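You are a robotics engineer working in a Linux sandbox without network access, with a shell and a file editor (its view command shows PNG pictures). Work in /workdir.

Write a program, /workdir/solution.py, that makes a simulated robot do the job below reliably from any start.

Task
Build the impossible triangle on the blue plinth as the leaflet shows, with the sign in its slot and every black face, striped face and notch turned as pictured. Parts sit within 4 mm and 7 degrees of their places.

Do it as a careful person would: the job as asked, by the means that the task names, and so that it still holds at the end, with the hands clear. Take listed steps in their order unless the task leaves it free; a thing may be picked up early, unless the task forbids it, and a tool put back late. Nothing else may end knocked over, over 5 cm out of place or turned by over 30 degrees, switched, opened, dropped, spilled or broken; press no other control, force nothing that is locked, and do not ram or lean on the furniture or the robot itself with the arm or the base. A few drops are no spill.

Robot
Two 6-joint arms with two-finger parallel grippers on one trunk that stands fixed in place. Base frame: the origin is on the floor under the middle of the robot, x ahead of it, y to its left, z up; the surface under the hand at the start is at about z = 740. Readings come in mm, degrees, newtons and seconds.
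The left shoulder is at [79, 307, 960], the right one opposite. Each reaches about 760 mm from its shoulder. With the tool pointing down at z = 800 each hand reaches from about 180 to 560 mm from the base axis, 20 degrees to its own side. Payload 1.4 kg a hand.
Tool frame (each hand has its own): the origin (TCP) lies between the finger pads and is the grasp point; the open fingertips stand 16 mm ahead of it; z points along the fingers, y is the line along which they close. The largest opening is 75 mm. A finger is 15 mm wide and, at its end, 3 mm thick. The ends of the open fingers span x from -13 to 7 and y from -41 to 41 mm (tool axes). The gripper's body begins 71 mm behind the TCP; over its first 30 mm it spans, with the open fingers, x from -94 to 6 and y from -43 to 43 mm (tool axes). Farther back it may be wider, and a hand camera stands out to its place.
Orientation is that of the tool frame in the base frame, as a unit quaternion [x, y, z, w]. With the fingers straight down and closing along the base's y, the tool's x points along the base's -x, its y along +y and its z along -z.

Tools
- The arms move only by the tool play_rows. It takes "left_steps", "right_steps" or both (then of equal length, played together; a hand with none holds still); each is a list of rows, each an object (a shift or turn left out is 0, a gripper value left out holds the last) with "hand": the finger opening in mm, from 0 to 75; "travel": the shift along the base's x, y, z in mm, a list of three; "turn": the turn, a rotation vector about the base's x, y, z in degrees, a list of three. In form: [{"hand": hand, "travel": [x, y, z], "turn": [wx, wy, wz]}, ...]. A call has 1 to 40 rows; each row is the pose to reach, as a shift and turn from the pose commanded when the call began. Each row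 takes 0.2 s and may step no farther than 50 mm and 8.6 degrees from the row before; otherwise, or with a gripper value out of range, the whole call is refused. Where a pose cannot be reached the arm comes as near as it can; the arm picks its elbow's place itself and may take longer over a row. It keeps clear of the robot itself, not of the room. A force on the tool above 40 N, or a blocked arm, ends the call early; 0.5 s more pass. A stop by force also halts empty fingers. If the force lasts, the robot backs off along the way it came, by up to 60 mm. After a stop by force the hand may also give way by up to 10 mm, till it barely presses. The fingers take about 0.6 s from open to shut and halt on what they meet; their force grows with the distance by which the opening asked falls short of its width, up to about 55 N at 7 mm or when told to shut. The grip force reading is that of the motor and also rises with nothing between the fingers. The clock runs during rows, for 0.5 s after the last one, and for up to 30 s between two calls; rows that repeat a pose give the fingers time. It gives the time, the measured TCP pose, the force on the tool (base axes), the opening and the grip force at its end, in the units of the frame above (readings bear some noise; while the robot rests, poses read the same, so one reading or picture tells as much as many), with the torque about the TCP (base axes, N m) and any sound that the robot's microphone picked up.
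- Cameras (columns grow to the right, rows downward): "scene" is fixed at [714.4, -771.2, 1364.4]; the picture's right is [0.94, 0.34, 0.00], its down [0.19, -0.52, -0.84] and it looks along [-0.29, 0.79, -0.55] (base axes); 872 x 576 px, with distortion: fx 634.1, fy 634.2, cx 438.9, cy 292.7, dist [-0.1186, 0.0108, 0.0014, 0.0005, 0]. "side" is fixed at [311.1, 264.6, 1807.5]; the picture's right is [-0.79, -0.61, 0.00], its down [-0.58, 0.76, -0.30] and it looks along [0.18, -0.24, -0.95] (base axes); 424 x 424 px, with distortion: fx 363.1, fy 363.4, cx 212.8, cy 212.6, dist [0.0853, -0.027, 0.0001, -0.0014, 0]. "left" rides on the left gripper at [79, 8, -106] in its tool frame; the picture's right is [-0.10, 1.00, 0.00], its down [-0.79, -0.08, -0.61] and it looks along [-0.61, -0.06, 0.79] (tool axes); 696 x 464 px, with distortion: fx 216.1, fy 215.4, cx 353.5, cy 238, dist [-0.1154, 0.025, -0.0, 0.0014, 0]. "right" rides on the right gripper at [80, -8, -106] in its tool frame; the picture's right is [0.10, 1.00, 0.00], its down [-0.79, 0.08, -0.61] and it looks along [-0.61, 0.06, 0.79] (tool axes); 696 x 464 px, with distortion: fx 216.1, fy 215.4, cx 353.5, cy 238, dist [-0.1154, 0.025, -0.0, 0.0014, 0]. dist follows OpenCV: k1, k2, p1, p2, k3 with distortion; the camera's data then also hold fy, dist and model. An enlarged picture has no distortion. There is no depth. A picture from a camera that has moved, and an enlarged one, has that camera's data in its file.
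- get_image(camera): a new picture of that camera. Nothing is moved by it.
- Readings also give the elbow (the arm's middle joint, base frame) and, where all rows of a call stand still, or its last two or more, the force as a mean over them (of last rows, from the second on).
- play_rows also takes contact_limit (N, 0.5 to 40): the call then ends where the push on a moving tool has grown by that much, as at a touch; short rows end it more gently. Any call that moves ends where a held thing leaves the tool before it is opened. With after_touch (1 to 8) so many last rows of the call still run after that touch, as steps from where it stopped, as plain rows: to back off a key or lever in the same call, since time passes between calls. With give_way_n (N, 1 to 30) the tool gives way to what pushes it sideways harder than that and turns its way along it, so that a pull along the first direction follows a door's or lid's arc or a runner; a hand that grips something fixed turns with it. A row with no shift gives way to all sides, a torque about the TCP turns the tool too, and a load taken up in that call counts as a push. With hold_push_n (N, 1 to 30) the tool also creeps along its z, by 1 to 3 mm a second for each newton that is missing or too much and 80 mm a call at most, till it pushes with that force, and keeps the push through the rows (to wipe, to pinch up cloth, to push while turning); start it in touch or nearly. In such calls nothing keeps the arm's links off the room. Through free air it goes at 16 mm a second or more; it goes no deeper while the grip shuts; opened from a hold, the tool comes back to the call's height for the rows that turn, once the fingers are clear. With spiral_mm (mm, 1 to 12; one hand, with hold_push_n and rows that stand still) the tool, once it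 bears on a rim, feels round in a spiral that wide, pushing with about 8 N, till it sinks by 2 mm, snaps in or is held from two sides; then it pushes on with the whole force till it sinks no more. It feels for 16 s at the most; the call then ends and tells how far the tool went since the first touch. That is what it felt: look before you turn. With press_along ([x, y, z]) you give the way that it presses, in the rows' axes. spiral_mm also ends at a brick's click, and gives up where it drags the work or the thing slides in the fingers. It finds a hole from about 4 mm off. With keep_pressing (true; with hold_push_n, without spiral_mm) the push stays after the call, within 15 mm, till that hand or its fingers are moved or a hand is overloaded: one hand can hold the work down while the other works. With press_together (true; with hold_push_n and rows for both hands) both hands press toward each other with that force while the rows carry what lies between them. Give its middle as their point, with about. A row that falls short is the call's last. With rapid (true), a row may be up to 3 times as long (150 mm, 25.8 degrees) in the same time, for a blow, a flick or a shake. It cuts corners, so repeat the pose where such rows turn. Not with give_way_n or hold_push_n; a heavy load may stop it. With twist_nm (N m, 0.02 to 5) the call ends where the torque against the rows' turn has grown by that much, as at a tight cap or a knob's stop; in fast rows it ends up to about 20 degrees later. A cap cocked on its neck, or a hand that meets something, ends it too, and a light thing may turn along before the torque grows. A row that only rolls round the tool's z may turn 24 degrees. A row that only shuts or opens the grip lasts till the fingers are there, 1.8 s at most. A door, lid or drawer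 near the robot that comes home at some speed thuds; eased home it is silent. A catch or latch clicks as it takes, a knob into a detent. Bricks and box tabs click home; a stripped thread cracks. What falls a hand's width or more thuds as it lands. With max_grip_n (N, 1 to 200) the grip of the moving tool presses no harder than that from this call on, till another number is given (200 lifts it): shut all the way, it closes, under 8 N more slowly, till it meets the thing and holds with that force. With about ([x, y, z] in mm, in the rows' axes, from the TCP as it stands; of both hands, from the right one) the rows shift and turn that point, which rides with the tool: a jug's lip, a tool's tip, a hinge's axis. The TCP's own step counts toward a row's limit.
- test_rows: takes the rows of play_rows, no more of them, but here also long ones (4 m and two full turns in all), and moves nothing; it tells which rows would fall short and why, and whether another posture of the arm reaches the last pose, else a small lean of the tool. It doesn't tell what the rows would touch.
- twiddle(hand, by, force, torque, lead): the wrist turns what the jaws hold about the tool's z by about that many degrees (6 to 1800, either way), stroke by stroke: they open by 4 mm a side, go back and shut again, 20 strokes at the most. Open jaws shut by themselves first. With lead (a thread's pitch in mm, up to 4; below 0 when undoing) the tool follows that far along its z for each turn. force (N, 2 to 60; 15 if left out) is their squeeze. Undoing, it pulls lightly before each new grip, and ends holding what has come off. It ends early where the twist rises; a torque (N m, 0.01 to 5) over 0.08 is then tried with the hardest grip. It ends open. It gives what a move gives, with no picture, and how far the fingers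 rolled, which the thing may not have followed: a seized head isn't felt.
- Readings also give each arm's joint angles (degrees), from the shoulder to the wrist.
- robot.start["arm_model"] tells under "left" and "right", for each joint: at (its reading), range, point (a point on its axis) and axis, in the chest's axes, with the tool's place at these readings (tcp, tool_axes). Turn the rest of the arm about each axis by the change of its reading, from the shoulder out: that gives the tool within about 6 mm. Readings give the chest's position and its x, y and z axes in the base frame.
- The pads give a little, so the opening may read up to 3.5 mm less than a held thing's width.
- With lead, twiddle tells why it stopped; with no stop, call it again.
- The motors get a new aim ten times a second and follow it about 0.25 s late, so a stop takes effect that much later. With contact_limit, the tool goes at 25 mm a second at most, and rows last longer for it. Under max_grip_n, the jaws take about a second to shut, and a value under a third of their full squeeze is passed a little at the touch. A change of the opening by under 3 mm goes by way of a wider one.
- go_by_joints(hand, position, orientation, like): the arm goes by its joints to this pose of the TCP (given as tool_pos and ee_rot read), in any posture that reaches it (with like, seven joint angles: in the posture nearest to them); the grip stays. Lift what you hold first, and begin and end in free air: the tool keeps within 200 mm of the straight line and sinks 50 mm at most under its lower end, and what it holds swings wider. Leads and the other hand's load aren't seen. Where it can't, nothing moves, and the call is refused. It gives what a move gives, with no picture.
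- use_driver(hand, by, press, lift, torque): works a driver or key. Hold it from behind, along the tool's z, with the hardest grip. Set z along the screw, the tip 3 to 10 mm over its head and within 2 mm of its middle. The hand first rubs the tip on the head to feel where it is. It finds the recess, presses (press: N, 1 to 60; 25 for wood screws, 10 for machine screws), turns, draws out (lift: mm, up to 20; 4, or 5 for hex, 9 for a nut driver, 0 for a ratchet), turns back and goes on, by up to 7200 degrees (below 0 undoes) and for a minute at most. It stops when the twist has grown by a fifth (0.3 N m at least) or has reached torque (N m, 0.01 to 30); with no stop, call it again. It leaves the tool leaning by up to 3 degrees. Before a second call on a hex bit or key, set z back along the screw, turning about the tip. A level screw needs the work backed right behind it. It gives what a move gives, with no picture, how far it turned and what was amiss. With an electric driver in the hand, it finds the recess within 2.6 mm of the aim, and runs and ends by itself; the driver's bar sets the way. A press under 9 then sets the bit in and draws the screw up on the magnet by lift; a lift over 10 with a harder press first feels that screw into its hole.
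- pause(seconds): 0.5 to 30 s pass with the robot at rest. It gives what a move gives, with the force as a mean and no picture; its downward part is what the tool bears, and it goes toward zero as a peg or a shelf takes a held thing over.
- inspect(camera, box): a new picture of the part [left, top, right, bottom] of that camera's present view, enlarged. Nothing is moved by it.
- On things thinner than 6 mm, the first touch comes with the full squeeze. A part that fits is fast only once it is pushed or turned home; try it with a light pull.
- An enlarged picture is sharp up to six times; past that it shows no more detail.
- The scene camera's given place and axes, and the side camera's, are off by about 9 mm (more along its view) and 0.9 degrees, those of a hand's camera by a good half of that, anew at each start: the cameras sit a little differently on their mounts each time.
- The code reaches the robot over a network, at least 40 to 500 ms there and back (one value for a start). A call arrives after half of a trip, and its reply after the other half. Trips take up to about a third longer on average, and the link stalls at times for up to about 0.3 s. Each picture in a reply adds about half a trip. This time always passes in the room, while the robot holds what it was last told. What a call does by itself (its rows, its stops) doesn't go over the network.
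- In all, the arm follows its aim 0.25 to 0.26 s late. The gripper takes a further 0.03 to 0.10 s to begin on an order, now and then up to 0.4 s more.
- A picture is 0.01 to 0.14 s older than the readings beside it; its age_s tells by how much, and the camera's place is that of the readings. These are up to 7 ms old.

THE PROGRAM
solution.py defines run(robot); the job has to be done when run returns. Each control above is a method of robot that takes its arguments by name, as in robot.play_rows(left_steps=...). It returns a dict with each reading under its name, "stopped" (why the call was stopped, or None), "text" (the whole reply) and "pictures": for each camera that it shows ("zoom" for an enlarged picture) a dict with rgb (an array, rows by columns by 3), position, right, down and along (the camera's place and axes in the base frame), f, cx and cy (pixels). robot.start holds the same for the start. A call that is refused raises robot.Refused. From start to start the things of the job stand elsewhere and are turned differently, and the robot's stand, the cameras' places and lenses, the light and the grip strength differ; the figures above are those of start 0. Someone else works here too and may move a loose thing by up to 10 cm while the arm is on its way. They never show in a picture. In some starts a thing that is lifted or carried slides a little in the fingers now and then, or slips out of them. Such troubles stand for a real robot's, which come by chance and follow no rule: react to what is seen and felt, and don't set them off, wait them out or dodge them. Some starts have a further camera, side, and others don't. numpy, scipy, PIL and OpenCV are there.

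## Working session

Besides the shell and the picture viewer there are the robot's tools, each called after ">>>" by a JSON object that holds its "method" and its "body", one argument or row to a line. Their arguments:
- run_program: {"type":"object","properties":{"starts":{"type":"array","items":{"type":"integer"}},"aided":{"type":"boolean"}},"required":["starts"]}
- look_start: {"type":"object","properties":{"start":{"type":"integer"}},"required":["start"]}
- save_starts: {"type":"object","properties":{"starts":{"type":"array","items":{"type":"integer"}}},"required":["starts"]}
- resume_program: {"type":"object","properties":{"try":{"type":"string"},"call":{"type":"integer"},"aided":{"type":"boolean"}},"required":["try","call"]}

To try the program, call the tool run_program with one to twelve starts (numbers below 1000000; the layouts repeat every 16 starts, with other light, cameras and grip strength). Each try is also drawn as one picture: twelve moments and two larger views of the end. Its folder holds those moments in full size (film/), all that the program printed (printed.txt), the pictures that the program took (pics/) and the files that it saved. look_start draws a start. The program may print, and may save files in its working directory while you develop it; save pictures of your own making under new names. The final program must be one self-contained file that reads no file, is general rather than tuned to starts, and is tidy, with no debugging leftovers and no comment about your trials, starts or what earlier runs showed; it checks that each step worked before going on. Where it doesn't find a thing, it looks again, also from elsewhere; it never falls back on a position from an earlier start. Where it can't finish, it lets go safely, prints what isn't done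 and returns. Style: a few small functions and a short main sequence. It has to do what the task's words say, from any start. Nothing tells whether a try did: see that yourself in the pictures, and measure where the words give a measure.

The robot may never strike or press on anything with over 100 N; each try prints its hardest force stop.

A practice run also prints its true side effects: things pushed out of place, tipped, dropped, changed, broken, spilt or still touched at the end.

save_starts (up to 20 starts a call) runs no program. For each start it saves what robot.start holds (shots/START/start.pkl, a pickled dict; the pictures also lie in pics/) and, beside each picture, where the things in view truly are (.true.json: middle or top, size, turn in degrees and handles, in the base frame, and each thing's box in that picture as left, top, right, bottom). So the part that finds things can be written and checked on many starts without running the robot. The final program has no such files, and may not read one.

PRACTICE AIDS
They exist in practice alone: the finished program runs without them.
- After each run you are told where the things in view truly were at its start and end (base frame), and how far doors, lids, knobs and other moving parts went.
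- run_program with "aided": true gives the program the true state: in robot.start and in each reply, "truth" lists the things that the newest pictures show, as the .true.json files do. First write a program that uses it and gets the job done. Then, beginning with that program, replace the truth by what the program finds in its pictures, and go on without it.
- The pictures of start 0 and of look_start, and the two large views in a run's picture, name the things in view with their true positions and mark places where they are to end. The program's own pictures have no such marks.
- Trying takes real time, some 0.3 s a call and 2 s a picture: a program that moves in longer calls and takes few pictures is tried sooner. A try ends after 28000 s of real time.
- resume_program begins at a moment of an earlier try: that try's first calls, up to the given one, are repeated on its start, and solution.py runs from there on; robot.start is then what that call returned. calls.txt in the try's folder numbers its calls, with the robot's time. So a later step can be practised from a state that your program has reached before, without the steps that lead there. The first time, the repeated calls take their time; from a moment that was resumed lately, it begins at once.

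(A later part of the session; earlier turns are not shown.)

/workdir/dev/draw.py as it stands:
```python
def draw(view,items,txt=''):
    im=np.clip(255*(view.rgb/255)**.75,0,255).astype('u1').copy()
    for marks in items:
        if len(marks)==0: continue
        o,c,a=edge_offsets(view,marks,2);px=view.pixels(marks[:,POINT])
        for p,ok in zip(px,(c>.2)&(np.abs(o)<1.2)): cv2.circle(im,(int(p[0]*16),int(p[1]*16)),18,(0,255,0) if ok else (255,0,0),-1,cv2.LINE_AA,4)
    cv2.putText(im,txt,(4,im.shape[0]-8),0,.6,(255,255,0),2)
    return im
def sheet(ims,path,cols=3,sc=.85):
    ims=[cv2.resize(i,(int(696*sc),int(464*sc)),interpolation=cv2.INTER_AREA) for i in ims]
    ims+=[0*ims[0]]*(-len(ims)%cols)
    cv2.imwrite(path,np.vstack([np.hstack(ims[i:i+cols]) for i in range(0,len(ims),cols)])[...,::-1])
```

```bash
cd /workdir; cat src/70_skills* src/80_bench* src/90_main*
```

```text
# ---------------------------------------------------------------- picking and plugging

def measure(arm, part, others, spread=(1., 2.5), wrong_turns=()):
    """A part's pose on its board or in the hand, from an enlarged picture."""
    view = arm.close_up(part.pose @ pose(-8 * Z), (64, 64, 72))
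    fit, *rivals = (part.fit(view, hand_solids(arm.width, arm.pose) + others, spread, turn) for turn in (0, *wrong_turns))
    if fit.share < .4 or any(rival.score > fit.score + 25 for rival in rivals):
        raise Trouble(f"the {part.kind.name} is not as it should be")
    return inv(part.owner.pose) @ fit.pose


def steer(arm, board, goal, tolerance):
    """Brings the hand by sight to a pose over a board."""
    for _ in range(4):
        if arm.spare([board.pose @ goal])[0] < -2 * tolerance:
            raise Trouble(f"the {arm.name} arm does not reach far enough")
        arm.ease(board.pose @ goal)
        arm.look(board)
        miss = gap(arm.pose, board.pose @ goal) * [1, 1, .7, 1, 1, 1]
        if within(miss, tolerance, tolerance):
            return
    if not within(miss, 2 * tolerance, 2 * tolerance):
        raise Trouble(f"the {arm.name} hand does not get to its place")


def take_hold(grasp):
    """Brings the hand round a part and shuts it."""
    arm, part, board = grasp.arm, grasp.part, grasp.part.owner
    arm.opening = grasp.width + SPARE_OPENING
    arm.travel(raised(part.pose @ grasp.hold, 85))
    arm.look(board)
    steer(arm, board, raised(part.local @ grasp.hold, 48), 5)
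    seen = measure(arm, part, board.solids(without=part), wrong_turns=[90])
    if not within(gap(part.local, seen), 3, 6):
        part.local = seen
    steer(arm, board, raised(part.local @ grasp.hold, HEADROOM * isinstance(board, Ground)), 2.5)
    if np.ptp(moved(part.pose, part.kind.corners)[:, 2]) < 2 * HEADROOM:
        arm.push([part.pose @ grasp.hold], -Z)
    arm.grip(0)
    if abs(arm.width - grasp.width) > 3:
        raise Trouble(f"the fingers missed the {part.kind.name}")
    arm.look(board, part)


def pick(grasp):
    arm, part = grasp.arm, grasp.part
    take_hold(grasp)
    part.grasp = grasp
    part.pass_to(arm, inv(arm.pose) @ part.pose)
    arm.push([raised(arm.pose, height) for height in (25, 65)])


def let_go(arm):
    crowded = arm.pose[2, 3] < BOARD_TOP + 50
    arm.grip(min(arm.width + SPARE_OPENING, 75) if crowded else 75)
    arm.glide([raised(arm.pose, 55)], 12)


def set_down(part, ground, seat):
    """Lays a held part on the table."""
    arm = part.owner
    arm.travel(raised(ground.pose @ seat @ inv(part.local), 60))
    tool = ground.pose @ seat @ inv(measure(arm, part, [], [2., 4.]))
    arm.ease(raised(tool, 25))
    arm.push([raised(tool, HEADROOM / 2)], rows=6)
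    part.pass_to(ground, seat)
    let_go(arm)


class Plugging:
    """Dips a corner of the held plug into its hole, slides it to the hole's corner, rights it and presses."""

    def __init__(self, part, board, seat, towards):
        self.arm, self.part, self.board, self.signs = part.owner, part, board, np.append(towards, 1)
        self.mouth = seat @ pose((HOLE_DEPTH - part.kind.foot) * Z)
        self.below = board.parts_at(raised(self.mouth, -16))
        self.size = part.kind.plug[:2]
        self.corner = np.append(towards * self.size / 2, 0)
        self.tilt = 18 / np.cbrt(self.size) + self.mouth[2, 3] / 25
        self.short = -.5 - np.minimum(self.size, 26) / 3.5

    def tool(self, offset, height, tilt):
        """The hand over the board, with the plug's corner so far from the hole's and with that share of the tilt."""
        towards = self.signs[:2]
        tipped = pose(self.corner + (*(towards * offset), height), np.cross(Z, (*(towards * self.tilt * tilt), 0)))
        return self.mouth @ tipped @ pose(self.part.kind.foot * Z - self.corner) @ inv(self.part.local)

    def push(self, *stages, **options):
        """Each stage has an offset, a height, a share of the tilt, and a force towards the corner and upwards."""
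        forces = [(self.board.pose @ self.mouth)[:3, :3] @ (self.signs * stage[3]) for stage in stages]
        self.arm.push([self.board.pose @ self.tool(*stage[:3]) for stage in stages], forces, **options)

    def look(self):
        """How far the plug's leading edge is from the hole's corner, and how high its lowest corner stands."""
        view, mouth = self.arm.look(self.board), self.board.pose @ self.mouth
        self.part.local = measure(self.arm, self.part, self.board.solids(), [.3, .6])
        for part in self.below:
            mouth = part.fit(view, self.arm.solids(), [.8, 3.5]).pose @ inv(part.pose) @ mouth
        local = inv(mouth) @ self.part.pose @ pose(-self.part.kind.foot * Z)
        *offset, height = (moved(local, self.corner[None])[0] - self.corner) * self.signs
        return offset - min(height, 0) * local[:2, 2] * self.signs[:2], height

    def land(self):
        steer(self.arm, self.board, self.tool(self.short, 52, 1), 6)
        self.part.local = measure(self.arm, self.part, self.board.solids(), [1., 2.])
        steer(self.arm, self.board, self.tool(self.short, 7, 1), 2.5)
        self.push((self.short, -1, 1, 0), (self.short, -1, 1, -2 * Z), rows=3, shake=.8)

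    def slide(self):
        for turn in range(4):
            offset, height = self.look()
            there = offset > -(.75 + .5 * turn + (height < -2.5)) * np.minimum(1, 24 / self.size)
            if (offset > 2.5 + self.size / 16).any() or (offset < -self.size).any() or turn == 3 and not there.all():
                return False
            if there.all() and height < -.5:
                return True
            self.push((0, -2, 1, (*np.where(there, .7, 1.5 + .4 * turn), -2.5 - (height > 0))), rows=5)
        return False

    def press(self):
        self.push((0, -4, 1, (1.3, 1.3, -3)), (0, -10, -.1, (.7, .7, -4)), (0, -14, -.3, -6 * Z), (0, -14, .2, -6 * Z),
                  (0, -14, 0, -2 * Z), rows=3, fade=4)
        return self.look()[1] < -8


def plug_in(part, board, seat):
    arm, seats = part.owner, seat @ part.kind.symmetries
    seat = seats[arm.spare(board.pose @ seats @ inv(part.local)).argmax()]
    arm.travel(raised(board.pose @ seat @ inv(part.local), 90))
    part.local = measure(arm, part, [], [2., 4.])
    arm.look(board)
    ways = [Plugging(part, board, seat, np.array(towards)) for towards in itertools.product((-1, 1), repeat=2)]
    merits = ease_of(arm, board.pose @ [way.tool(0, 0, 1) for way in ways], arm.width, board.solids())
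    for _ in range(4):
        way = ways[merits.argmax()]
        merits[merits.argmax()] -= 1
        way.land()
        if way.slide() and way.press():
            part.pass_to(board, seat)
            return let_go(arm)
        arm.push([raised(arm.pose, 45)])
        part.local = measure(arm, part, board.solids(), [2., 4.])
    raise Trouble(f"the {part.kind.name} does not go in")


def drag(grasp, goal):
    """Slides a board by a part that stands in it."""
    arm, board = grasp.arm, grasp.part.owner
    take_hold(grasp)
    hold, lead = inv(board.pose) @ arm.pose, np.zeros(6)
    for _ in range(4):
        arm.push([nudged(goal @ hold, lead)], -Z, rows=8, shake=.5)
        board.pose = levelled(arm.pose, hold)
        arm.look(board, grasp.part)
        if within(gap(board.pose, goal), 12, 12):
            break
        lead += np.clip(gap(board.pose @ hold, goal @ hold), -25, 25)
    arm.push([board.pose @ hold], -2 * Z, fade=6, shake=.8)
    let_go(arm)
# ---------------------------------------------------------------- knowing where everything is

class Bench:
    """The arms, the cameras and the boards; and how often the present step has gone wrong."""

    def __init__(self, robot):
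        self.arms = [Arm(robot, name) for name in ("left", "right")]
        self.cameras = [Camera(robot, name) for name in ("side", "scene") if name in robot.start["pictures"]] + self.arms
        self.plinth, *self.holders = self.boards = [Board(PLINTH), Board(HOLDER), Board(HOLDER)]
        self.stray, self.troubles = None, 0
        for holder, (x, y) in itertools.product(self.holders, HOLDER.holes):
            Part(SOME_CUBE, holder, SOME_CUBE.seated(x, y))

    def held(self):
        return [part for arm in self.arms for part in arm.parts]

    def seated(self):
        return [part for board in self.boards for part in board.parts]

    def loose(self):
        """The part that is in a hand or lies about, if any."""
        return self.held() or [part for part in [self.stray] if part and isinstance(part.owner, Ground)]

    def stock(self, kind):
        return [part for holder in self.holders for part in holder.parts if part.kind is kind]

    def beside(self, spot):
        """The board that is nearest to a spot, as a set; empty if none is near."""
        board = min(self.boards, key=lambda board: board.distance(spot))
        return {board} if board.distance(spot) < 50 else set()

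    def nearer_arm(self, board):
        return min(self.arms, key=lambda arm: norm(arm.shoulder - board.pose[:3, 3]))

    def use(self, arm):
        """Gets the other arm out of this one's way."""
        for other in self.arms:
            if other is not arm:
                other.park()
        return arm

    def stand_back(self):
        for arm in self.arms:
            if arm.width < 2:
                arm.parts.clear()
            if not arm.opening and not arm.parts:
                let_go(arm)
            arm.park()

    def locate(self, board):
        """Searches one camera's view after another for a board."""
        taken = [other.pose[:3, 3] for other in self.boards if other is not board and other.pose is not None]
        for camera in np.roll(self.cameras, -(self.troubles // 3)):
            spots = coloured_spots(camera.view(), board.pattern, 200)[:4]
            for spot in spots if board.pose is None else sorted(spots, key=lambda spot: norm(spot - board.pose[:3, 3])):
                if all(norm(spot - other) > 110 for other in taken):
                    view = camera.close_up(pose(spot), (270, 270, 90))
                    fit = fit_any_turn(view, board.marks(), board.solids(np.eye(4)), [pose(spot)], solids_of(self.arms))
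                    found = levelled(camera.place(), inv(fit.pose) @ camera.place())
                    if fit.share > .5 and fit.found > 80 and all(norm(found[:3, 3] - other) > 100 for other in taken):
                        board.pose = found
                        return
        raise Trouble(f"no camera shows the {board.pattern.name}")

    def overlook(self, board, lean=25, back=40):
        """Has the nearer hand look at a board from above; after a trouble, from a different side."""
        arm = self.use(self.nearer_arm(board))
        x, y, _ = board.pose[:3, 3] - arm.shoulder
        heading = np.degrees(np.arctan2(y, x)) + (0, 20, -20)[self.troubles % 3]
        arm.travel(pose((*board.pose[:2, 3], TRAVEL_HEIGHT), heading * Z) @ leaning(0, lean, -back * X))
        arm.look(board)
        return arm

    def take_stock(self, holder):
        """Sees which part stands where on a holder, and how it is turned."""
        arm = self.overlook(holder)
        view = arm.close_up(raised(holder.pose, 20), (110, 180, 50))
        for choices in 2 * HOLDER_SEATS:
            standing = [part for kind, x, y in choices for part in holder.parts_at(kind.seated(x, y))]
            holder.parts = [part for part in holder.parts if part not in standing]
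            found = identify(view, holder, choices, arm.solids() + holder.solids())
            if found:
                Part(found[0], holder, found[1])

    def viewpoints(self):
        """One camera after another, each with the board that it has just been brought over, if any."""
        for stand, board in itertools.product(((5, 110), (0, 20), (25, 40)), self.boards[::-1]):
            yield self.overlook(board, *stand), board
        self.stand_back()
        for camera in self.cameras:
            yield camera, None

    def find_fallen(self, kind):
        """Looks on and round each board, then over the bare table, for a part that is in no hole."""
        for camera, board in self.viewpoints():
            spots = coloured_spots(camera.view(), kind, 40, solids_of(self.arms + self.seated()), .25)
            for spot in [spot for spot in spots if self.beside(spot) <= {board} and 180 < spot[0] < 700][:3]:
                view = camera.close_up(pose(spot), (100, 100, 80))
                frame = loose_pose(view, kind, spot, solids_of(self.arms + self.boards))
                if frame is None or any(norm(gap(frame, part.pose)[:3]) < 20 for part in self.seated()):
                    continue
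                if self.beside(frame[:3, 3]) <= {board}:
                    ground = Ground(frame[:3, 3], self.boards, self.beside(frame[:3, 3]))
                    return Part(kind, ground, inv(ground.pose) @ frame)
        return None

    def survey(self, kind):
        """Finds the boards and the parts; and a part of this kind, if one is missing."""
        self.stand_back()
        for arm in self.arms:
            arm.bias[PLANAR] = 0
            if arm.mount is arm.given_mount:
                arm.calibrate()
        for board in self.boards:
            self.locate(board)
        if not self.held():
            for holder in self.holders:
                self.take_stock(holder)
            seen, needed = (collections.Counter(each.kind for each in some) for some in (self.seated(), STEPS))
            self.stray = self.find_fallen(kind) if kind in needed - seen else None
            if seen - needed or len(self.seated() + self.loose()) < len(STEPS) and self.troubles < 2:
                raise Trouble("the parts in sight are not those of the kit")

    def clearings(self):
        """A free spot of the table before each arm."""
        for side in (-1, 1):
            spots = pose([(x, side * y, TABLE + 10) for x in (280, 250, 310, 340) for y in (100, 75, 125, 50, 150)])
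            room = clearance(spots, [(PLAIN.solids[0], np.eye(4))], solids_of(self.boards))
            if room.max() > 30:
                yield Ground(spots[room.clip(0, 60).argmax(), :3, 3], self.boards)

    def free_place(self, board, wanted, room):
        """The pose nearest to the wanted one that a board can slide to, with so much room to the others."""
        own, others = board.solids(np.eye(4))[:1], [other.solids()[0] for other in self.boards if other is not board]
        way = gap(board.pose, wanted)
        ways = way + [(x, y, 0, 0, 0, 0) for x in range(-150, 151, 15) for y in range(-90, 91, 15)]
        rooms = [clearance(nudged(board.pose, ways * share), own, others) for share in np.linspace(0, 1, 6)]
        ways = np.vstack([ways[np.min(rooms, 0) >= min(room, rooms[0][0])], 0 * way])
        return nudged(board.pose, ways[norm((ways - way)[:, :3], axis=1).argmin()])
# ---------------------------------------------------------------- the job

WITHIN_REACH = np.array([440, 10, BOARD_TOP])
TRIES_A_STEP = 8


def slide(bench, board, goal):
    """Slides a board by its socket cube, unless a tower stands on that."""
    handles = [part for part in board.parts if part.kind is SOCKET]
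    if len(handles) == 1 and not within(gap(board.pose, goal), 25, 20):
        there = ratings(bench.arms, SOCKET, [goal @ handles[0].local], board.solids(goal, without=handles[0]))[0]
        merits = picking_ratings(bench.arms, handles[0]) + there
        if merits.max() > 2 * AWKWARD:
            grasp = best_grasp(bench.arms, handles[0], merits)
            bench.use(grasp.arm)
            drag(grasp, goal)


def draw_near(bench, board, place):
    if board.home is None:
        board.home = board.pose
    slide(bench, board, bench.free_place(board, pose(place - board.pose[:3, 3]) @ board.pose, 25))


def put_back(bench, board):
    if board.home is not None:
        slide(bench, board, bench.free_place(board, board.home, 0))
        board.home = None


def arrange(bench, step):
    """Draws a board near where the step is beyond easy reach, and puts the others back."""
    kind, wanted = STEPS[step].kind, {}
    if kind is PLAIN:
        wanted[bench.plinth] = WITHIN_REACH
    for sign in bench.stock(TITLE) if kind is TITLE else []:
        if (picking_ratings(bench.arms, sign) + placing_ratings(bench, step)).max() < AWKWARD + bench.troubles:
            way = (bench.nearer_arm(sign.owner).shoulder - sign.pose[:3, 3]) * (1, 1, 0)
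            wanted[sign.owner] = sign.owner.pose[:3, 3] + way * max(0, 1 - 450 / norm(way))
    for board in bench.boards[::-1]:
        if board in wanted:
            draw_near(bench, board, wanted[board])
        elif kind is not TITLE:
            put_back(bench, board)


def add_part(bench, todo):
    """Brings the part for the next step into its seat on the plinth, and sees that it sits well."""
    plinth, board, step = bench.plinth, None, STEPS[todo[0]]
    while board is not plinth:
        parts = bench.loose() or plinth.parts_at(step.seat) or bench.stock(step.kind)
        if not parts:
            raise Trouble(f"no {step.kind.name} is to be seen")
        grasp, board, seat = plan_move(bench, parts, todo)
        arm, part = bench.use(grasp.arm), grasp.part
        if not arm.parts:
            pick(grasp)
        (set_down if isinstance(board, Ground) else plug_in)(part, board, seat)
    arm.look(plinth)
    if not within(gap(part.local, measure(arm, part, plinth.solids(without=part))), 3, 5):
        raise Trouble(f"the {part.kind.name} does not sit well")


def build(bench, todo):
    bench.survey(STEPS[todo[0]].kind)
    for part in bench.held():
        if bench.troubles % 2 == 0 and part is not bench.stray:
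            plug_in(part, *part.origin)
    while todo:
        if not bench.loose():
            arrange(bench, todo[0])
        add_part(bench, todo)
        todo.pop(0)
        bench.troubles = 0


def worked(action, *arguments):
    try:
        action(*arguments)
        return True
    except Trouble as trouble:
        print("Trouble:", trouble)
        return False


def tidy_up(bench):
    """Leaves the hands empty and clear, and the boards where they were."""
    for part in bench.held():
        if part is bench.stray or not worked(plug_in, part, *part.origin):
            ground = min(bench.clearings(), key=lambda ground: norm(ground.pose[:3, 3] - part.pose[:3, 3]))
            worked(set_down, part, ground, part.kind.lying(leaning(0, 0) @ part.local))
    for board in bench.boards:
        worked(bench.stand_back)
        worked(put_back, bench, board)
    worked(bench.stand_back)


def run(robot):
    bench, todo = Bench(robot), list(range(len(STEPS)))
    while not worked(build, bench, todo) and bench.troubles < TRIES_A_STEP:
        bench.troubles += 1
    tidy_up(bench)
    print("Not done: " + ", ".join(STEPS[step].kind.name for step in todo) if todo else "The triangle is built.")
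```

```bash
cd /workdir; cat dev/hooks.py; cat dev/drop2.py; cat dev/L; ls runs | tail -14; ls runs/030_start105 | head; ls runs/030_start105/d | sed -n 1,10p; ls runs/030_start105/d | grep -v -e png -e json | head -40
```

```text
# ======== development hooks
import sys, pickle, time, traceback, os
np.set_printoptions(precision=1, suppress=True, linewidth=220, floatmode='fixed', sign=' ')
class DBG: t=0; n=0; f=None; truth=None; pics=0; robot=None; elbow={}; ids=[]
def log(*a):
    if DBG.f is None: DBG.f=open('log.txt','w')
    print('%5.0f c%-3d p%-3d'%(DBG.t,DBG.n,DBG.pics),*a,file=DBG.f,flush=True)
KN={'plain cube':PLAIN,'socket cube':SOCKET,'notched cube':NOTCHED,'title sign':TITLE}
class Spy:
    def __init__(s,r): s.r=r;s.start=r.start;s.Refused=r.Refused
    def __getattr__(s,k):
        def f(**kw):
            r=getattr(s.r,k)(**kw);DBG.n+=1;DBG.t=r.get('time',DBG.t)
            DBG.elbow.update({a:r[a+'_joint angles'][3] for a in('left','right') if a+'_joint angles' in r})
            if 'truth' in r: DBG.truth=r['truth']
            for key in r:
                if 'reach' in key: log('STOPPED',key[:10],r[key],r['left_joint angles'],r['right_joint angles'],r['left_tool_pos'])
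            if r.get('stopped'): log('STOPPED',r['stopped'])
            for l in r.get('text','').split('\n'):
                if any(w in l.lower() for w in('sound','thud','click','heard')): log('SOUND',l[:200])
            for name,p in (r.get('pictures') or {}).items():
                DBG.pics+=1;os.makedirs('d',exist_ok=True);q=dict(p);q['rgb']=cv2.imencode('.jpg',np.asarray(p['rgb']),[1,93])[1];pickle.dump(q,open(f'd/{DBG.pics:03d}.pic','wb'))
            return r
        return f
def _dump(view,marks,own,frame,others,f):
    os.makedirs('d',exist_ok=True)
    with open(f'd/{DBG.pics:03d}.fit','ab') as o: pickle.dump(dict(eye=view.eye,axes=view.axes,marks=placed(in_sight(view,marks,own,f.pose,others),f.pose).astype('f4'),frame=frame,pose=f.pose,found=f.found,shown=f.shown,n=len(marks),others=[(s.corners,a) for s,a in others]),o)
_best_fit=best_fit
def best_fit(view,marks,own,frame,others,spread,pivot=None,reach=8,rounds=4):
    f=_best_fit(view,marks,own,frame,others,spread,pivot,reach,rounds)
    if rounds==1: return f
    _dump(view,marks,own,frame,others,f)
    log('    fit',len(marks),f.found,f.shown,'%.2f'%f.share,gap(frame,f.pose))
    return f
def after(owner,name,fn):
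    old=owner[name] if isinstance(owner,dict) else getattr(owner,name)
    def new(*a,**k):
        r=old(*a,**k);fn(r,*a,**k);return r
    owner.__setitem__(name,new) if isinstance(owner,dict) else setattr(owner,name,new)
def _note(r,w):
    arm=w.arm;t=gap(np.eye(4),inv(w.board.pose@w.mouth)@w.part.pose)[3:];q=arm.chain.solve(np.array([arm.read,arm.aim]))[0]
    log('  ',sys._getframe(2).f_code.co_name.ljust(6),'c',np.append(*r),'tilt',np.array([t[1]*w.signs[0],-t[0]*w.signs[1],t[2]]),'dq',(q[1]-q[0])[:5],'elb %.0f'%DBG.elbow.get(arm.name,0))
after(Plugging,'look',_note)
def _way(r,w):
    d=w.mouth[:3,:3]@(w.signs*[1,1,0]);z=w.tool(0,0,0)[:3,0]
    log('  WAY',w.signs[:2],'outward %.0f'%(-d[:2]@z[:2]/norm(z[:2])))
after(Plugging,'land',_way)
after(globals(),'take_hold',lambda r,g:log('  held',g.arm.width,gap(g.arm.pose,g.part.pose@g.hold)))
after(globals(),'drag',lambda r,g,goal:log('dragged',g.part.owner.pattern.name,gap(g.part.owner.pose,goal),g.part.owner.pose[:2,3]))
after(globals(),'steer',lambda r,a,b,goal,t:log('  steer',t,gap(a.pose,b.pose@goal),'lag',a.lag[:3]))
after(globals(),'best_grasp',lambda g,arms,part,m:log('GRASP',g.part.kind.name,g.arm.name,'merit %.1f'%m.max(),'head',HEADINGS[g.choice[1]],'lean',LEANS[g.choice[1]],'w',g.width,'short'*int(SHORT_BY[g.choice[1]]>0)))
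after(globals(),'plan_move',lambda r,b,*a:r[1] is b.plinth or log('DETOUR',r[1].pattern.name,(r[1].pose@r[2])[:3,3],'peg',-(r[1].pose@r[2])[:3,2]))
_grip=Arm.grip
def _g(a,o):
    r=a.read;_grip(a,o)
    if o: log('  opened',gap(r,a.read))
Arm.grip=_g
after(globals(),'fit_any_turn',lambda f,v,m,own,spot,*o:log(' any',len(m),spot[0][:3,3],f.found,f.shown,'%.2f'%f.share,gap(np.eye(4),f.pose)))
after(Bench,'locate',lambda r,s,b:log('LOCATED',b.pattern.name,gap(np.eye(4),b.pose)[PLANAR]))
after(Bench,'take_stock',lambda r,s,b:log('STOCK',*sorted('%s(%.0f,%.0f,%.0f)'%(p.kind.name[:2],*gap(np.eye(4),p.local)[PLANAR]) for p in b.parts)))
after(Bench,'find_fallen',lambda r,s,k:log('FALLEN',*((r.pose[:3,3],'peg',-r.pose[:3,2],'y',r.pose[:3,1]) if r else [None])))
_fine=fine_fit
def fine_fit(view,marks,own,frame,others,*a,**k):
    f=_fine(view,marks,own,frame,others,*a,**k)
    if 'identify' in(sys._getframe(1).f_code.co_name,sys._getframe(2).f_code.co_name): DBG.ids.append('%d/%d'%(f.score,f.shown));_dump(view,marks,own,frame,others,f)
    return f
def _id(r,v,b,c,o): log('  ident',*c[0][1:],*DBG.ids);DBG.ids.clear()
after(globals(),'identify',_id)
def true_survey(s,kind=None):
    if s.plinth.pose is not None: return s.stand_back()
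    T=s.arms[0].robot.start['truth'];T=T if isinstance(T,list) else T['things']
    for a in s.arms: a.park();a.calibrate()
    for b,n in zip([s.plinth]+s.holders,('plinth','cube holder','sign holder')):
        t=[t for t in T if t['name']==n][0];b.pose=pose(np.add(t['centre'],12*Z),t['yaw']*Z);b.parts=[]
    for k,x,y,r in((PLAIN,35,-68,0),(PLAIN,-35,-68,90),(PLAIN,35,2,90),(SOCKET,-35,2,0),(PLAIN,35,69,0)): Part(k,s.holders[0],k.seated(x,y,0,r))
    for k,x,y,r in((PLAIN,35,-68,0),(PLAIN,-35,-68,0),(NOTCHED,35,2,0),(SOCKET,-35,2,90),(TITLE,0,69,0)): Part(k,s.holders[1],k.seated(x,y,0,r))
after(globals(),'measure',lambda r,a,p,*x,**k:log(*(('placed',) if sys._getframe(2).f_code.co_name=='add_part' else('    meas',)),gap(p.local,r)))
_print=print
def print(*a,**k):
    if 'file' not in k: log('PRINT',*a,*([f.name for f in traceback.extract_tb(a[-1].__traceback__) if f.name!='new'] if isinstance(a[-1],Exception) else []))
    _print(*a,**k)
def _cams(r,s,robot):
    k=int(robot.start['left_tool_pos'][0]*10)%3;s.cameras=s.cameras[(0,-3,-2)[k]:];log('CAMS',[c.name for c in s.cameras])
after(Bench,'__init__',_cams)
_run=run
def run(robot):
    t=time.time()
    try: _run(Spy(robot));log('END');print('ran to end, robot time',DBG.t,'real %.0f cpu %.0f'%(time.time()-t,time.process_time()))
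    except Exception as e: log(traceback.format_exc());print('EXC',repr(e)[:200],DBG.t)
# ======== one fake drop in a whole build
class DR: step=None;phase=None;rng=None;todo=None
def _drop(phase,part):
    if DR.todo is None or not DR.todo or DR.todo[0]!=DR.step or phase!=DR.phase: return
    DR.step=None;r=DR.rng;arm=part.owner
    if phase=='lift': arm.glide([nudged(arm.pose,r.uniform(-10,10,6)*[1,1,0,1,1,1]+[0,0,r.uniform(-30,30),0,0,0])],10)
    if phase=='carry':
        arm.glide([raised(arm.pose,70)]);arm.glide([pose((DR.bench.plinth.pose[:3,3]-arm.pose[:3,3])*[1,1,0]*r.uniform(.2,.6))@arm.pose])
    arm.grip(min(75,arm.width+12));arm.glide([raised(arm.pose,50)]);arm.grip(0)
    log('DROPPED',part.kind.name,phase);raise Trouble('fake drop')
after(globals(),'pick',lambda r,g:(_drop('lift',g.part),_drop('carry',g.part)))
after(globals(),'steer',lambda r,a,b,goal,t:a.parts and _drop('above' if t==6 else 'near',a.parts[0]))
_build=build
def build(bench,todo):
    if DR.todo is None:
        h=int(abs(bench.arms[0].robot.start['right_tool_pos'][1])*10+bench.arms[0].lens['f']*100);r=DR.rng=np.random.default_rng(h)
        DR.todo,DR.bench=todo,bench;DR.step=r.choice([0,1,3,4,5,6,7,8,8,9,9,9]);DR.phase=r.choice(['lift','lift','carry','carry','above','near']);log('TODO',DR.step,DR.phase)
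    _build(bench,todo)
#!/bin/bash
# compact log: L run [grep pattern]
grep -vE ' fit | meas ' /workdir/runs/$1/log.txt | grep -E "${2:-.}" | sed -E 's/ slip.*//; s/ +/ /g; s/\[ /[/g' | cut -c1-170
029_start5
029_start9
030_start100
030_start101
030_start102
030_start103
030_start104
030_start105
030_start106
030_start107
030_start108
030_start109
030_start110
030_start111
calls.txt
d
film
film.png
log.txt
pics
printed.txt
solution.py
001.fit
001.pic
002.fit
002.pic
003.pic
004.fit
004.pic
005.pic
006.fit
006.pic
001.fit
001.pic
002.fit
002.pic
003.pic
004.fit
004.pic
005.pic
006.fit
006.pic
007.pic
008.fit
008.pic
009.fit
009.pic
010.fit
010.pic
011.fit
011.pic
012.fit
012.pic
013.fit
013.pic
014.fit
014.pic
015.fit
015.pic
016.fit
016.pic
017.fit
017.pic
018.fit
018.pic
019.fit
019.pic
020.fit
020.pic
021.fit
021.pic
022.fit
```

```bash
cd /workdir; grep -n -E "p23[0-4]|p24[3-5]" runs/030_start105/log.txt | cut -c1-260 | head -30
```

```text
620:  751 c406 p230     fit 2558 334 409 0.82 [  6.4 -14.6   4.4  -2.5  -0.8   0.1]
621:  751 c408 p232     fit 388 17 65 0.26 [-11.1  21.3 -27.3   3.8  -4.7  -0.1]
622:  751 c408 p232     fit 388 20 95 0.21 [-0.3  0.5  0.7  1.0  0.3  0.2]
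623:  751 c408 p232     fit 388 28 71 0.39 [ 0.7 -1.1 -1.7 -0.4 -1.3  1.2]
624:  751 c408 p232     fit 388 41 83 0.49 [ 10.6 -18.2  12.6  -4.1  -2.1  -1.3]
625:  751 c408 p232     fit 388 36 84 0.43 [-0.4  0.5  0.4  0.3 -0.6  1.4]
626:  751 c408 p232     fit 388 79 80 0.99 [ 0.1 -0.2 -0.2  0.1 -0.0  0.2]
627:  751 c408 p232     fit 388 39 131 0.30 [-0.1  0.5  0.5  0.8 -1.2  1.7]
628:  751 c408 p232     fit 388 35 121 0.29 [-0.3  0.4  0.6  0.5 -0.8  1.3]
629:  751 c408 p232     fit 388 23 95 0.24 [-0.2  0.3  0.3 -1.2 -0.9  0.3]
630:  751 c408 p232     fit 388 31 103 0.30 [-0.3  0.6  0.6 -0.4 -1.3  1.4]
631:  751 c408 p232     fit 388 48 131 0.37 [-0.6  1.0  1.4  5.3  2.0  1.5]
632:  751 c408 p232     fit 388 59 121 0.49 [ 0.3 -0.5 -0.6  0.2 -0.1  0.5]
633:  751 c408 p232     fit 388 29 103 0.28 [ 0.0  0.1  0.2  2.1 -0.1  1.2]
634:  751 c408 p232     fit 388 31 103 0.30 [ 0.1  0.1  0.2  1.9 -0.1  1.4]
635:  751 c408 p232     fit 388 50 82 0.61 [-0.5  0.8  0.8 -2.7 -1.8  0.2]
636:  751 c408 p232     fit 388 49 102 0.48 [-0.3  0.8  0.9  1.9 -0.7  1.9]
637:  751 c408 p232     fit 388 53 102 0.52 [-0.0  0.2  0.1  0.3 -1.0  1.2]
638:  751 c408 p232     fit 388 44 82 0.54 [-0.3 -0.2  0.0  0.3 -0.5 -0.2]
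639:  751 c408 p232     fit 388 31 123 0.25 [-0.5  0.7  0.8 -1.4 -1.1  0.1]
640:  751 c408 p232     fit 388 39 118 0.33 [ 0.1 -0.1 -0.1  1.7 -0.4  1.3]
641:  751 c408 p232     fit 388 33 95 0.35 [ 0.1 -0.0  0.1  1.8 -0.2  1.3]
642:  751 c408 p232     fit 388 29 103 0.28 [-0.0  0.3  0.4  1.9 -0.4  1.3]
643:  751 c408 p232     fit 388 44 131 0.34 [-0.1  0.4  0.3  0.6 -1.1  1.3]
644:  751 c408 p232     fit 388 48 121 0.40 [ 0.0 -0.1 -0.2 -0.1 -0.2  0.3]
645:  751 c408 p232  any 388 [ 505.8 -121.7  756.0] 79 80 0.99 [ 507.2 -139.0  782.3   -0.7   -1.1  -58.8]
646:  751 c409 p233     fit 388 0 0 0.00 [ 0.0  0.0  0.0  0.0  0.0  0.0]
647:  751 c409 p233     fit 388 0 6 0.00 [ 0.0  0.0  0.0  0.0  0.0  0.0]
648:  751 c409 p233     fit 388 0 0 0.00 [ 0.0  0.0  0.0  0.0  0.0  0.0]
649:  751 c409 p233     fit 388 0 0 0.00 [ 0.0  0.0  0.0  0.0  0.0  0.0]
```

```bash
cd /workdir; cat dev/show.py; python3 dev/show.py 030_start105 231 232 244; dev/L 030_start105 'LOCATED|FALLEN|PRINT|DROP|any' | sed -n 1,70p
```

```text
import sys,pickle,glob,os
exec('\n'.join(open(f).read() for f in sorted(glob.glob('src/[1-3]0*.py'))+['dev/draw.py']))
ims=[];run=None
for a in sys.argv[1:]:
    if not a.isdigit(): run=a if os.path.isdir(a) else 'runs/'+a;continue
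    p=pickle.load(open(f'{run}/d/{int(a):03d}.pic','rb'));p['rgb']=cv2.imdecode(p['rgb'],1);v=View(p,camera_pose(p));items=[];tx=f'{run[5:]} p{a}'
    if os.path.exists(f'{run}/d/{int(a):03d}.fit') and not os.environ.get('RAW'):
        o=open(f'{run}/d/{int(a):03d}.fit','rb')
        while o.peek(1):
            f=pickle.load(o);C=np.eye(4);C[:3,:3]=f['axes'].T;C[:3,3]=f['eye'];items.append(placed(f['marks'].astype(float),camera_pose(p)@inv(C)));tx+=f" {f['found']}/{f['shown']}"
    ims.append(draw(v,items,tx))
n=len(ims);sheet(ims,'view/a.png',min(n,2 if n in(2,4) else 3),1.3 if n==1 else 1 if n in(2,4) else .8)
 7 c6 p4 any 754 [534.0 4.0 764.0] 298 298 1.00 [534.3 4.4 766.8 -0.0 -0.5 -131.3]
 7 c6 p4 LOCATED plinth [532.1 10.5 -131.3]
 7 c8 p6 any 654 [530.0 344.0 764.0] 201 210 0.96 [534.5 356.8 767.8 -0.4 -0.4 -53.6]
 7 c8 p6 LOCATED holder [532.0 364.7 -53.6]
 7 c10 p8 any 654 [530.0 -264.0 764.0] 82 110 0.75 [491.8 -291.8 770.4 -0.3 -0.2 -58.7]
 7 c10 p8 LOCATED holder [491.1 -286.6 -58.7]
 616 c363 p202 DROPPED notched cube carry
 616 c363 p202 PRINT Trouble: fake drop worked build build add_part <lambda> _drop
 625 c368 p204 any 2558 [518.0 -12.0 764.0] 342 422 0.81 [518.3 9.7 766.5 0.3 -0.7 -130.7]
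 625 c368 p204 LOCATED plinth [511.4 16.8 -130.7]
 625 c370 p206 any 590 [530.0 352.0 764.0] 204 213 0.96 [534.4 357.9 766.3 -0.3 -0.3 -53.8]
 625 c370 p206 LOCATED holder [532.2 364.5 -53.8]
 625 c372 p208 any 590 [538.0 -256.0 764.0] 62 89 0.70 [490.5 -292.6 774.0 -0.6 0.4 -58.5]
 625 c374 p210 any 590 [430.0 -144.0 764.0] 135 199 0.68 [472.4 -231.1 728.7 4.4 -3.5 120.5]
 625 c374 p210 LOCATED holder [482.1 -255.0 120.5]
 664 c385 p217 any 388 [602.6 -265.5 756.0] 0 0 0.00 [618.4 -291.9 762.9 91.9 136.9 27.4]
 687 c393 p222 any 388 [478.5 125.5 756.0] 9 14 0.64 [505.1 120.7 756.1 52.4 92.1 131.2]
 687 c394 p223 any 388 [388.0 22.6 756.0] 0 0 0.00 [429.7 8.1 758.0 -94.0 145.2 38.6]
 717 c399 p226 any 388 [435.4 222.7 756.0] 31 39 0.79 [420.3 122.3 789.2 0.5 0.4 -131.1]
 717 c400 p227 any 388 [575.2 210.4 756.0] 12 15 0.80 [561.7 161.7 761.1 -76.0 -40.3 -84.0]
 751 c408 p232 any 388 [505.8 -121.7 756.0] 79 80 0.99 [507.2 -139.0 782.3 -0.7 -1.1 -58.8]
 751 c409 p233 any 388 [542.9 -121.7 756.0] 0 0 0.00 [540.3 -79.6 741.3 -38.7 56.7 -103.0]
 751 c410 p234 any 388 [431.6 76.1 756.0] 28 38 0.74 [452.1 69.8 768.1 -23.9 -21.6 -130.0]
 795 c415 p237 any 388 [598.7 243.0 756.0] 0 0 0.00 [525.8 145.4 769.2 68.5 102.6 -129.6]
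 795 c416 p238 any 388 [702.0 -75.4 756.0] 26 68 0.38 [682.0 -61.0 790.2 59.2 -24.9 -68.7]
 795 c417 p239 any 388 [644.1 205.8 756.0] 3 3 1.00 [591.0 125.3 761.9 80.2 54.7 40.2]
 842 c425 p244 any 388 [502.7 -121.9 756.0] 80 83 0.96 [507.7 -139.9 781.2 -0.4 -1.0 -58.6]
 842 c426 p245 any 388 [486.1 134.2 756.0] 26 34 0.76 [492.5 119.0 766.6 -97.0 -57.3 -105.6]
 870 c429 p247 any 388 [270.8 -306.2 756.0] 11 12 0.92 [330.1 -310.6 770.1 71.6 51.8 32.6]
 870 c430 p248 any 388 [327.3 -201.4 756.0] 0 0 0.00 [337.2 -242.8 761.6 17.4 -5.3 -39.3]
 870 c431 p249 any 388 [504.8 -431.3 756.0] 23 56 0.41 [493.3 -434.6 780.4 -25.4 -101.0 -18.6]
 870 c433 p251 any 388 [711.3 322.0 756.0] 18 31 0.58 [645.1 349.3 786.4 -85.3 30.6 21.5]
 870 c434 p252 any 388 [703.1 244.1 756.0] 19 40 0.47 [663.4 219.3 788.7 -128.9 10.8 120.6]
 870 c435 p253 any 388 [469.3 178.4 756.0] 31 68 0.46 [426.4 198.6 811.9 -41.0 11.0 134.1]
 870 c437 p255 any 388 [695.4 166.5 756.0] 12 22 0.55 [642.0 123.1 769.9 103.0 52.8 -122.1]
 870 c437 p255 FALLEN None
 870 c437 p255 PRINT Trouble: the parts in sight are not those of the kit worked build build survey
 870 c439 p257 any 2558 [518.0 -12.0 764.0] 342 422 0.81 [518.3 9.7 766.5 0.3 -0.7 -130.7]
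 870 c439 p257 LOCATED plinth [511.3 16.8 -130.7]
 870 c441 p259 any 590 [530.0 352.0 764.0] 206 213 0.97 [534.3 357.8 766.4 -0.3 -0.3 -53.8]
 870 c441 p259 LOCATED holder [532.3 364.5 -53.8]
 870 c443 p261 any 590 [522.0 -272.0 764.0] 80 90 0.89 [491.0 -292.0 772.3 -0.5 0.0 -58.7]
 870 c445 p263 any 590 [434.0 -164.0 764.0] 135 199 0.68 [473.8 -236.0 736.9 3.9 -2.8 120.5]
 870 c445 p263 LOCATED holder [482.8 -255.8 120.5]
 980 c456 p270 any 388 [697.7 121.3 756.0] 19 39 0.49 [686.8 118.6 762.5 -26.4 66.5 20.4]
 980 c457 p271 any 388 [557.7 224.2 756.0] 0 0 0.00 [534.6 156.7 764.5 -45.1 86.8 41.0]
 980 c458 p272 any 388 [603.0 191.2 756.0] 48 74 0.65 [538.9 109.0 794.8 -163.5 -73.8 -0.7]
 1016 c463 p275 any 388 [646.5 407.8 756.0] 12 13 0.92 [618.6 374.4 752.8 87.2 -43.2 95.5]
 1030 c467 p278 any 388 [492.7 -116.3 756.0] 0 10 0.00 [472.5 -86.5 729.8 22.0 122.3 -45.5]
 1030 c468 p279 any 388 [484.5 130.5 756.0] 36 60 0.60 [497.9 126.1 769.3 -11.6 0.9 139.6]
 1030 c469 p280 any 388 [398.1 35.9 756.0] 15 21 0.71 [413.1 23.6 754.1 103.1 29.4 -80.3]
 1068 c474 p283 any 388 [534.5 224.8 756.0] 37 66 0.56 [508.7 146.6 786.0 -162.8 -70.0 -3.2]
 1068 c475 p284 any 388 [579.8 196.0 756.0] 6 10 0.60 [533.5 178.7 754.0 -104.5 39.8 105.9]
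 1068 c476 p285 any 388 [620.9 154.9 756.0] 9 13 0.69 [566.9 82.8 771.5 99.8 39.8 -100.7]
 1106 c484 p290 any 388 [611.8 74.4 756.0] 15 24 0.62 [564.7 62.7 776.8 -46.8 155.6 -21.0]
 1106 c485 p291 any 388 [483.9 132.1 756.0] 27 35 0.77 [497.5 122.9 764.9 -100.0 -56.3 -102.6]
 1106 c486 p292 any 388 [426.2 66.2 756.0] 30 51 0.59 [452.2 65.6 789.4 165.7 -63.2 -13.8]
 1142 c491 p295 any 388 [698.4 140.0 756.0] 5 10 0.50 [617.9 59.3 770.4 -134.1 -67.1 -47.8]
 1142 c492 p296 any 388 [603.3 210.2 756.0] 0 0 0.00 [527.0 162.0 751.7 -0.4 0.7 -35.5]
 1142 c493 p297 any 388 [644.7 173.0 756.0] 9 15 0.60 [620.1 111.4 764.2 -103.1 37.0 102.6]
 1174 c498 p300 any 388 [551.4 -624.4 756.0] 16 23 0.70 [522.5 -544.0 796.2 76.9 62.4 67.0]
 1190 c502 p303 any 388 [612.0 69.4 756.0] 24 32 0.75 [574.4 55.8 788.5 62.2 165.0 14.9]
 1190 c503 p304 any 388 [504.6 -124.7 756.0] 0 0 0.00 [496.3 -77.3 739.7 -107.6 -34.6 36.8]
 1190 c504 p305 any 388 [479.8 118.9 756.0] 11 11 1.00 [521.0 106.7 754.0 67.1 29.7 37.5]
 1216 c507 p307 any 388 [266.8 -310.3 756.0] 12 14 0.86 [328.9 -309.2 748.4 24.1 87.9 -27.6]
 1216 c508 p308 any 388 [323.3 -205.4 756.0] 17 22 0.77 [341.5 -224.7 760.7 -51.6 82.9 47.8]
 1216 c509 p309 any 388 [504.8 -431.3 756.0] 18 46 0.39 [490.8 -438.4 774.4 97.2 -23.0 120.7]
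 1216 c511 p311 any 388 [707.2 244.1 756.0] 26 58 0.45 [716.5 205.5 760.3 -57.2 -90.6 -46.7]
 1216 c512 p312 any 388 [469.2 178.4 756.0] 39 75 0.52 [449.7 183.7 788.0 -26.7 4.6 138.1]
 1216 c513 p313 any 388 [370.8 79.9 756.0] 38 85 0.45 [365.7 86.2 784.3 -75.2 -142.7 3.5]
```

View /workdir/view/a.png

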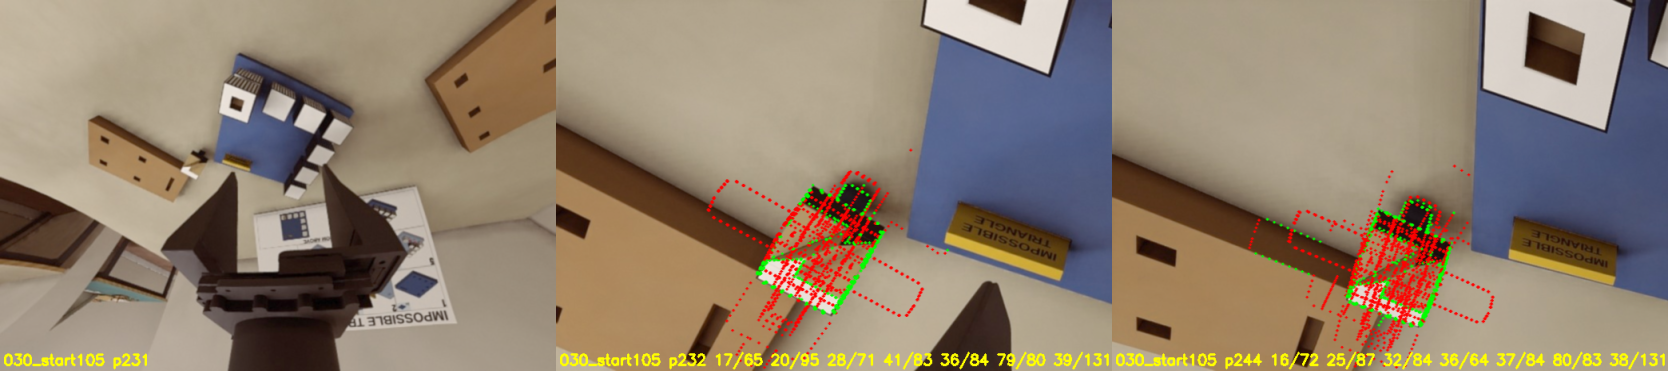

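```bash
cd /workdir; grep CAMS runs/030_start105/log.txt; python3 dev/show.py 030_start105 207 208 210
```

```text
    0 c0   p0   CAMS ['scene', 'left', 'right']
```

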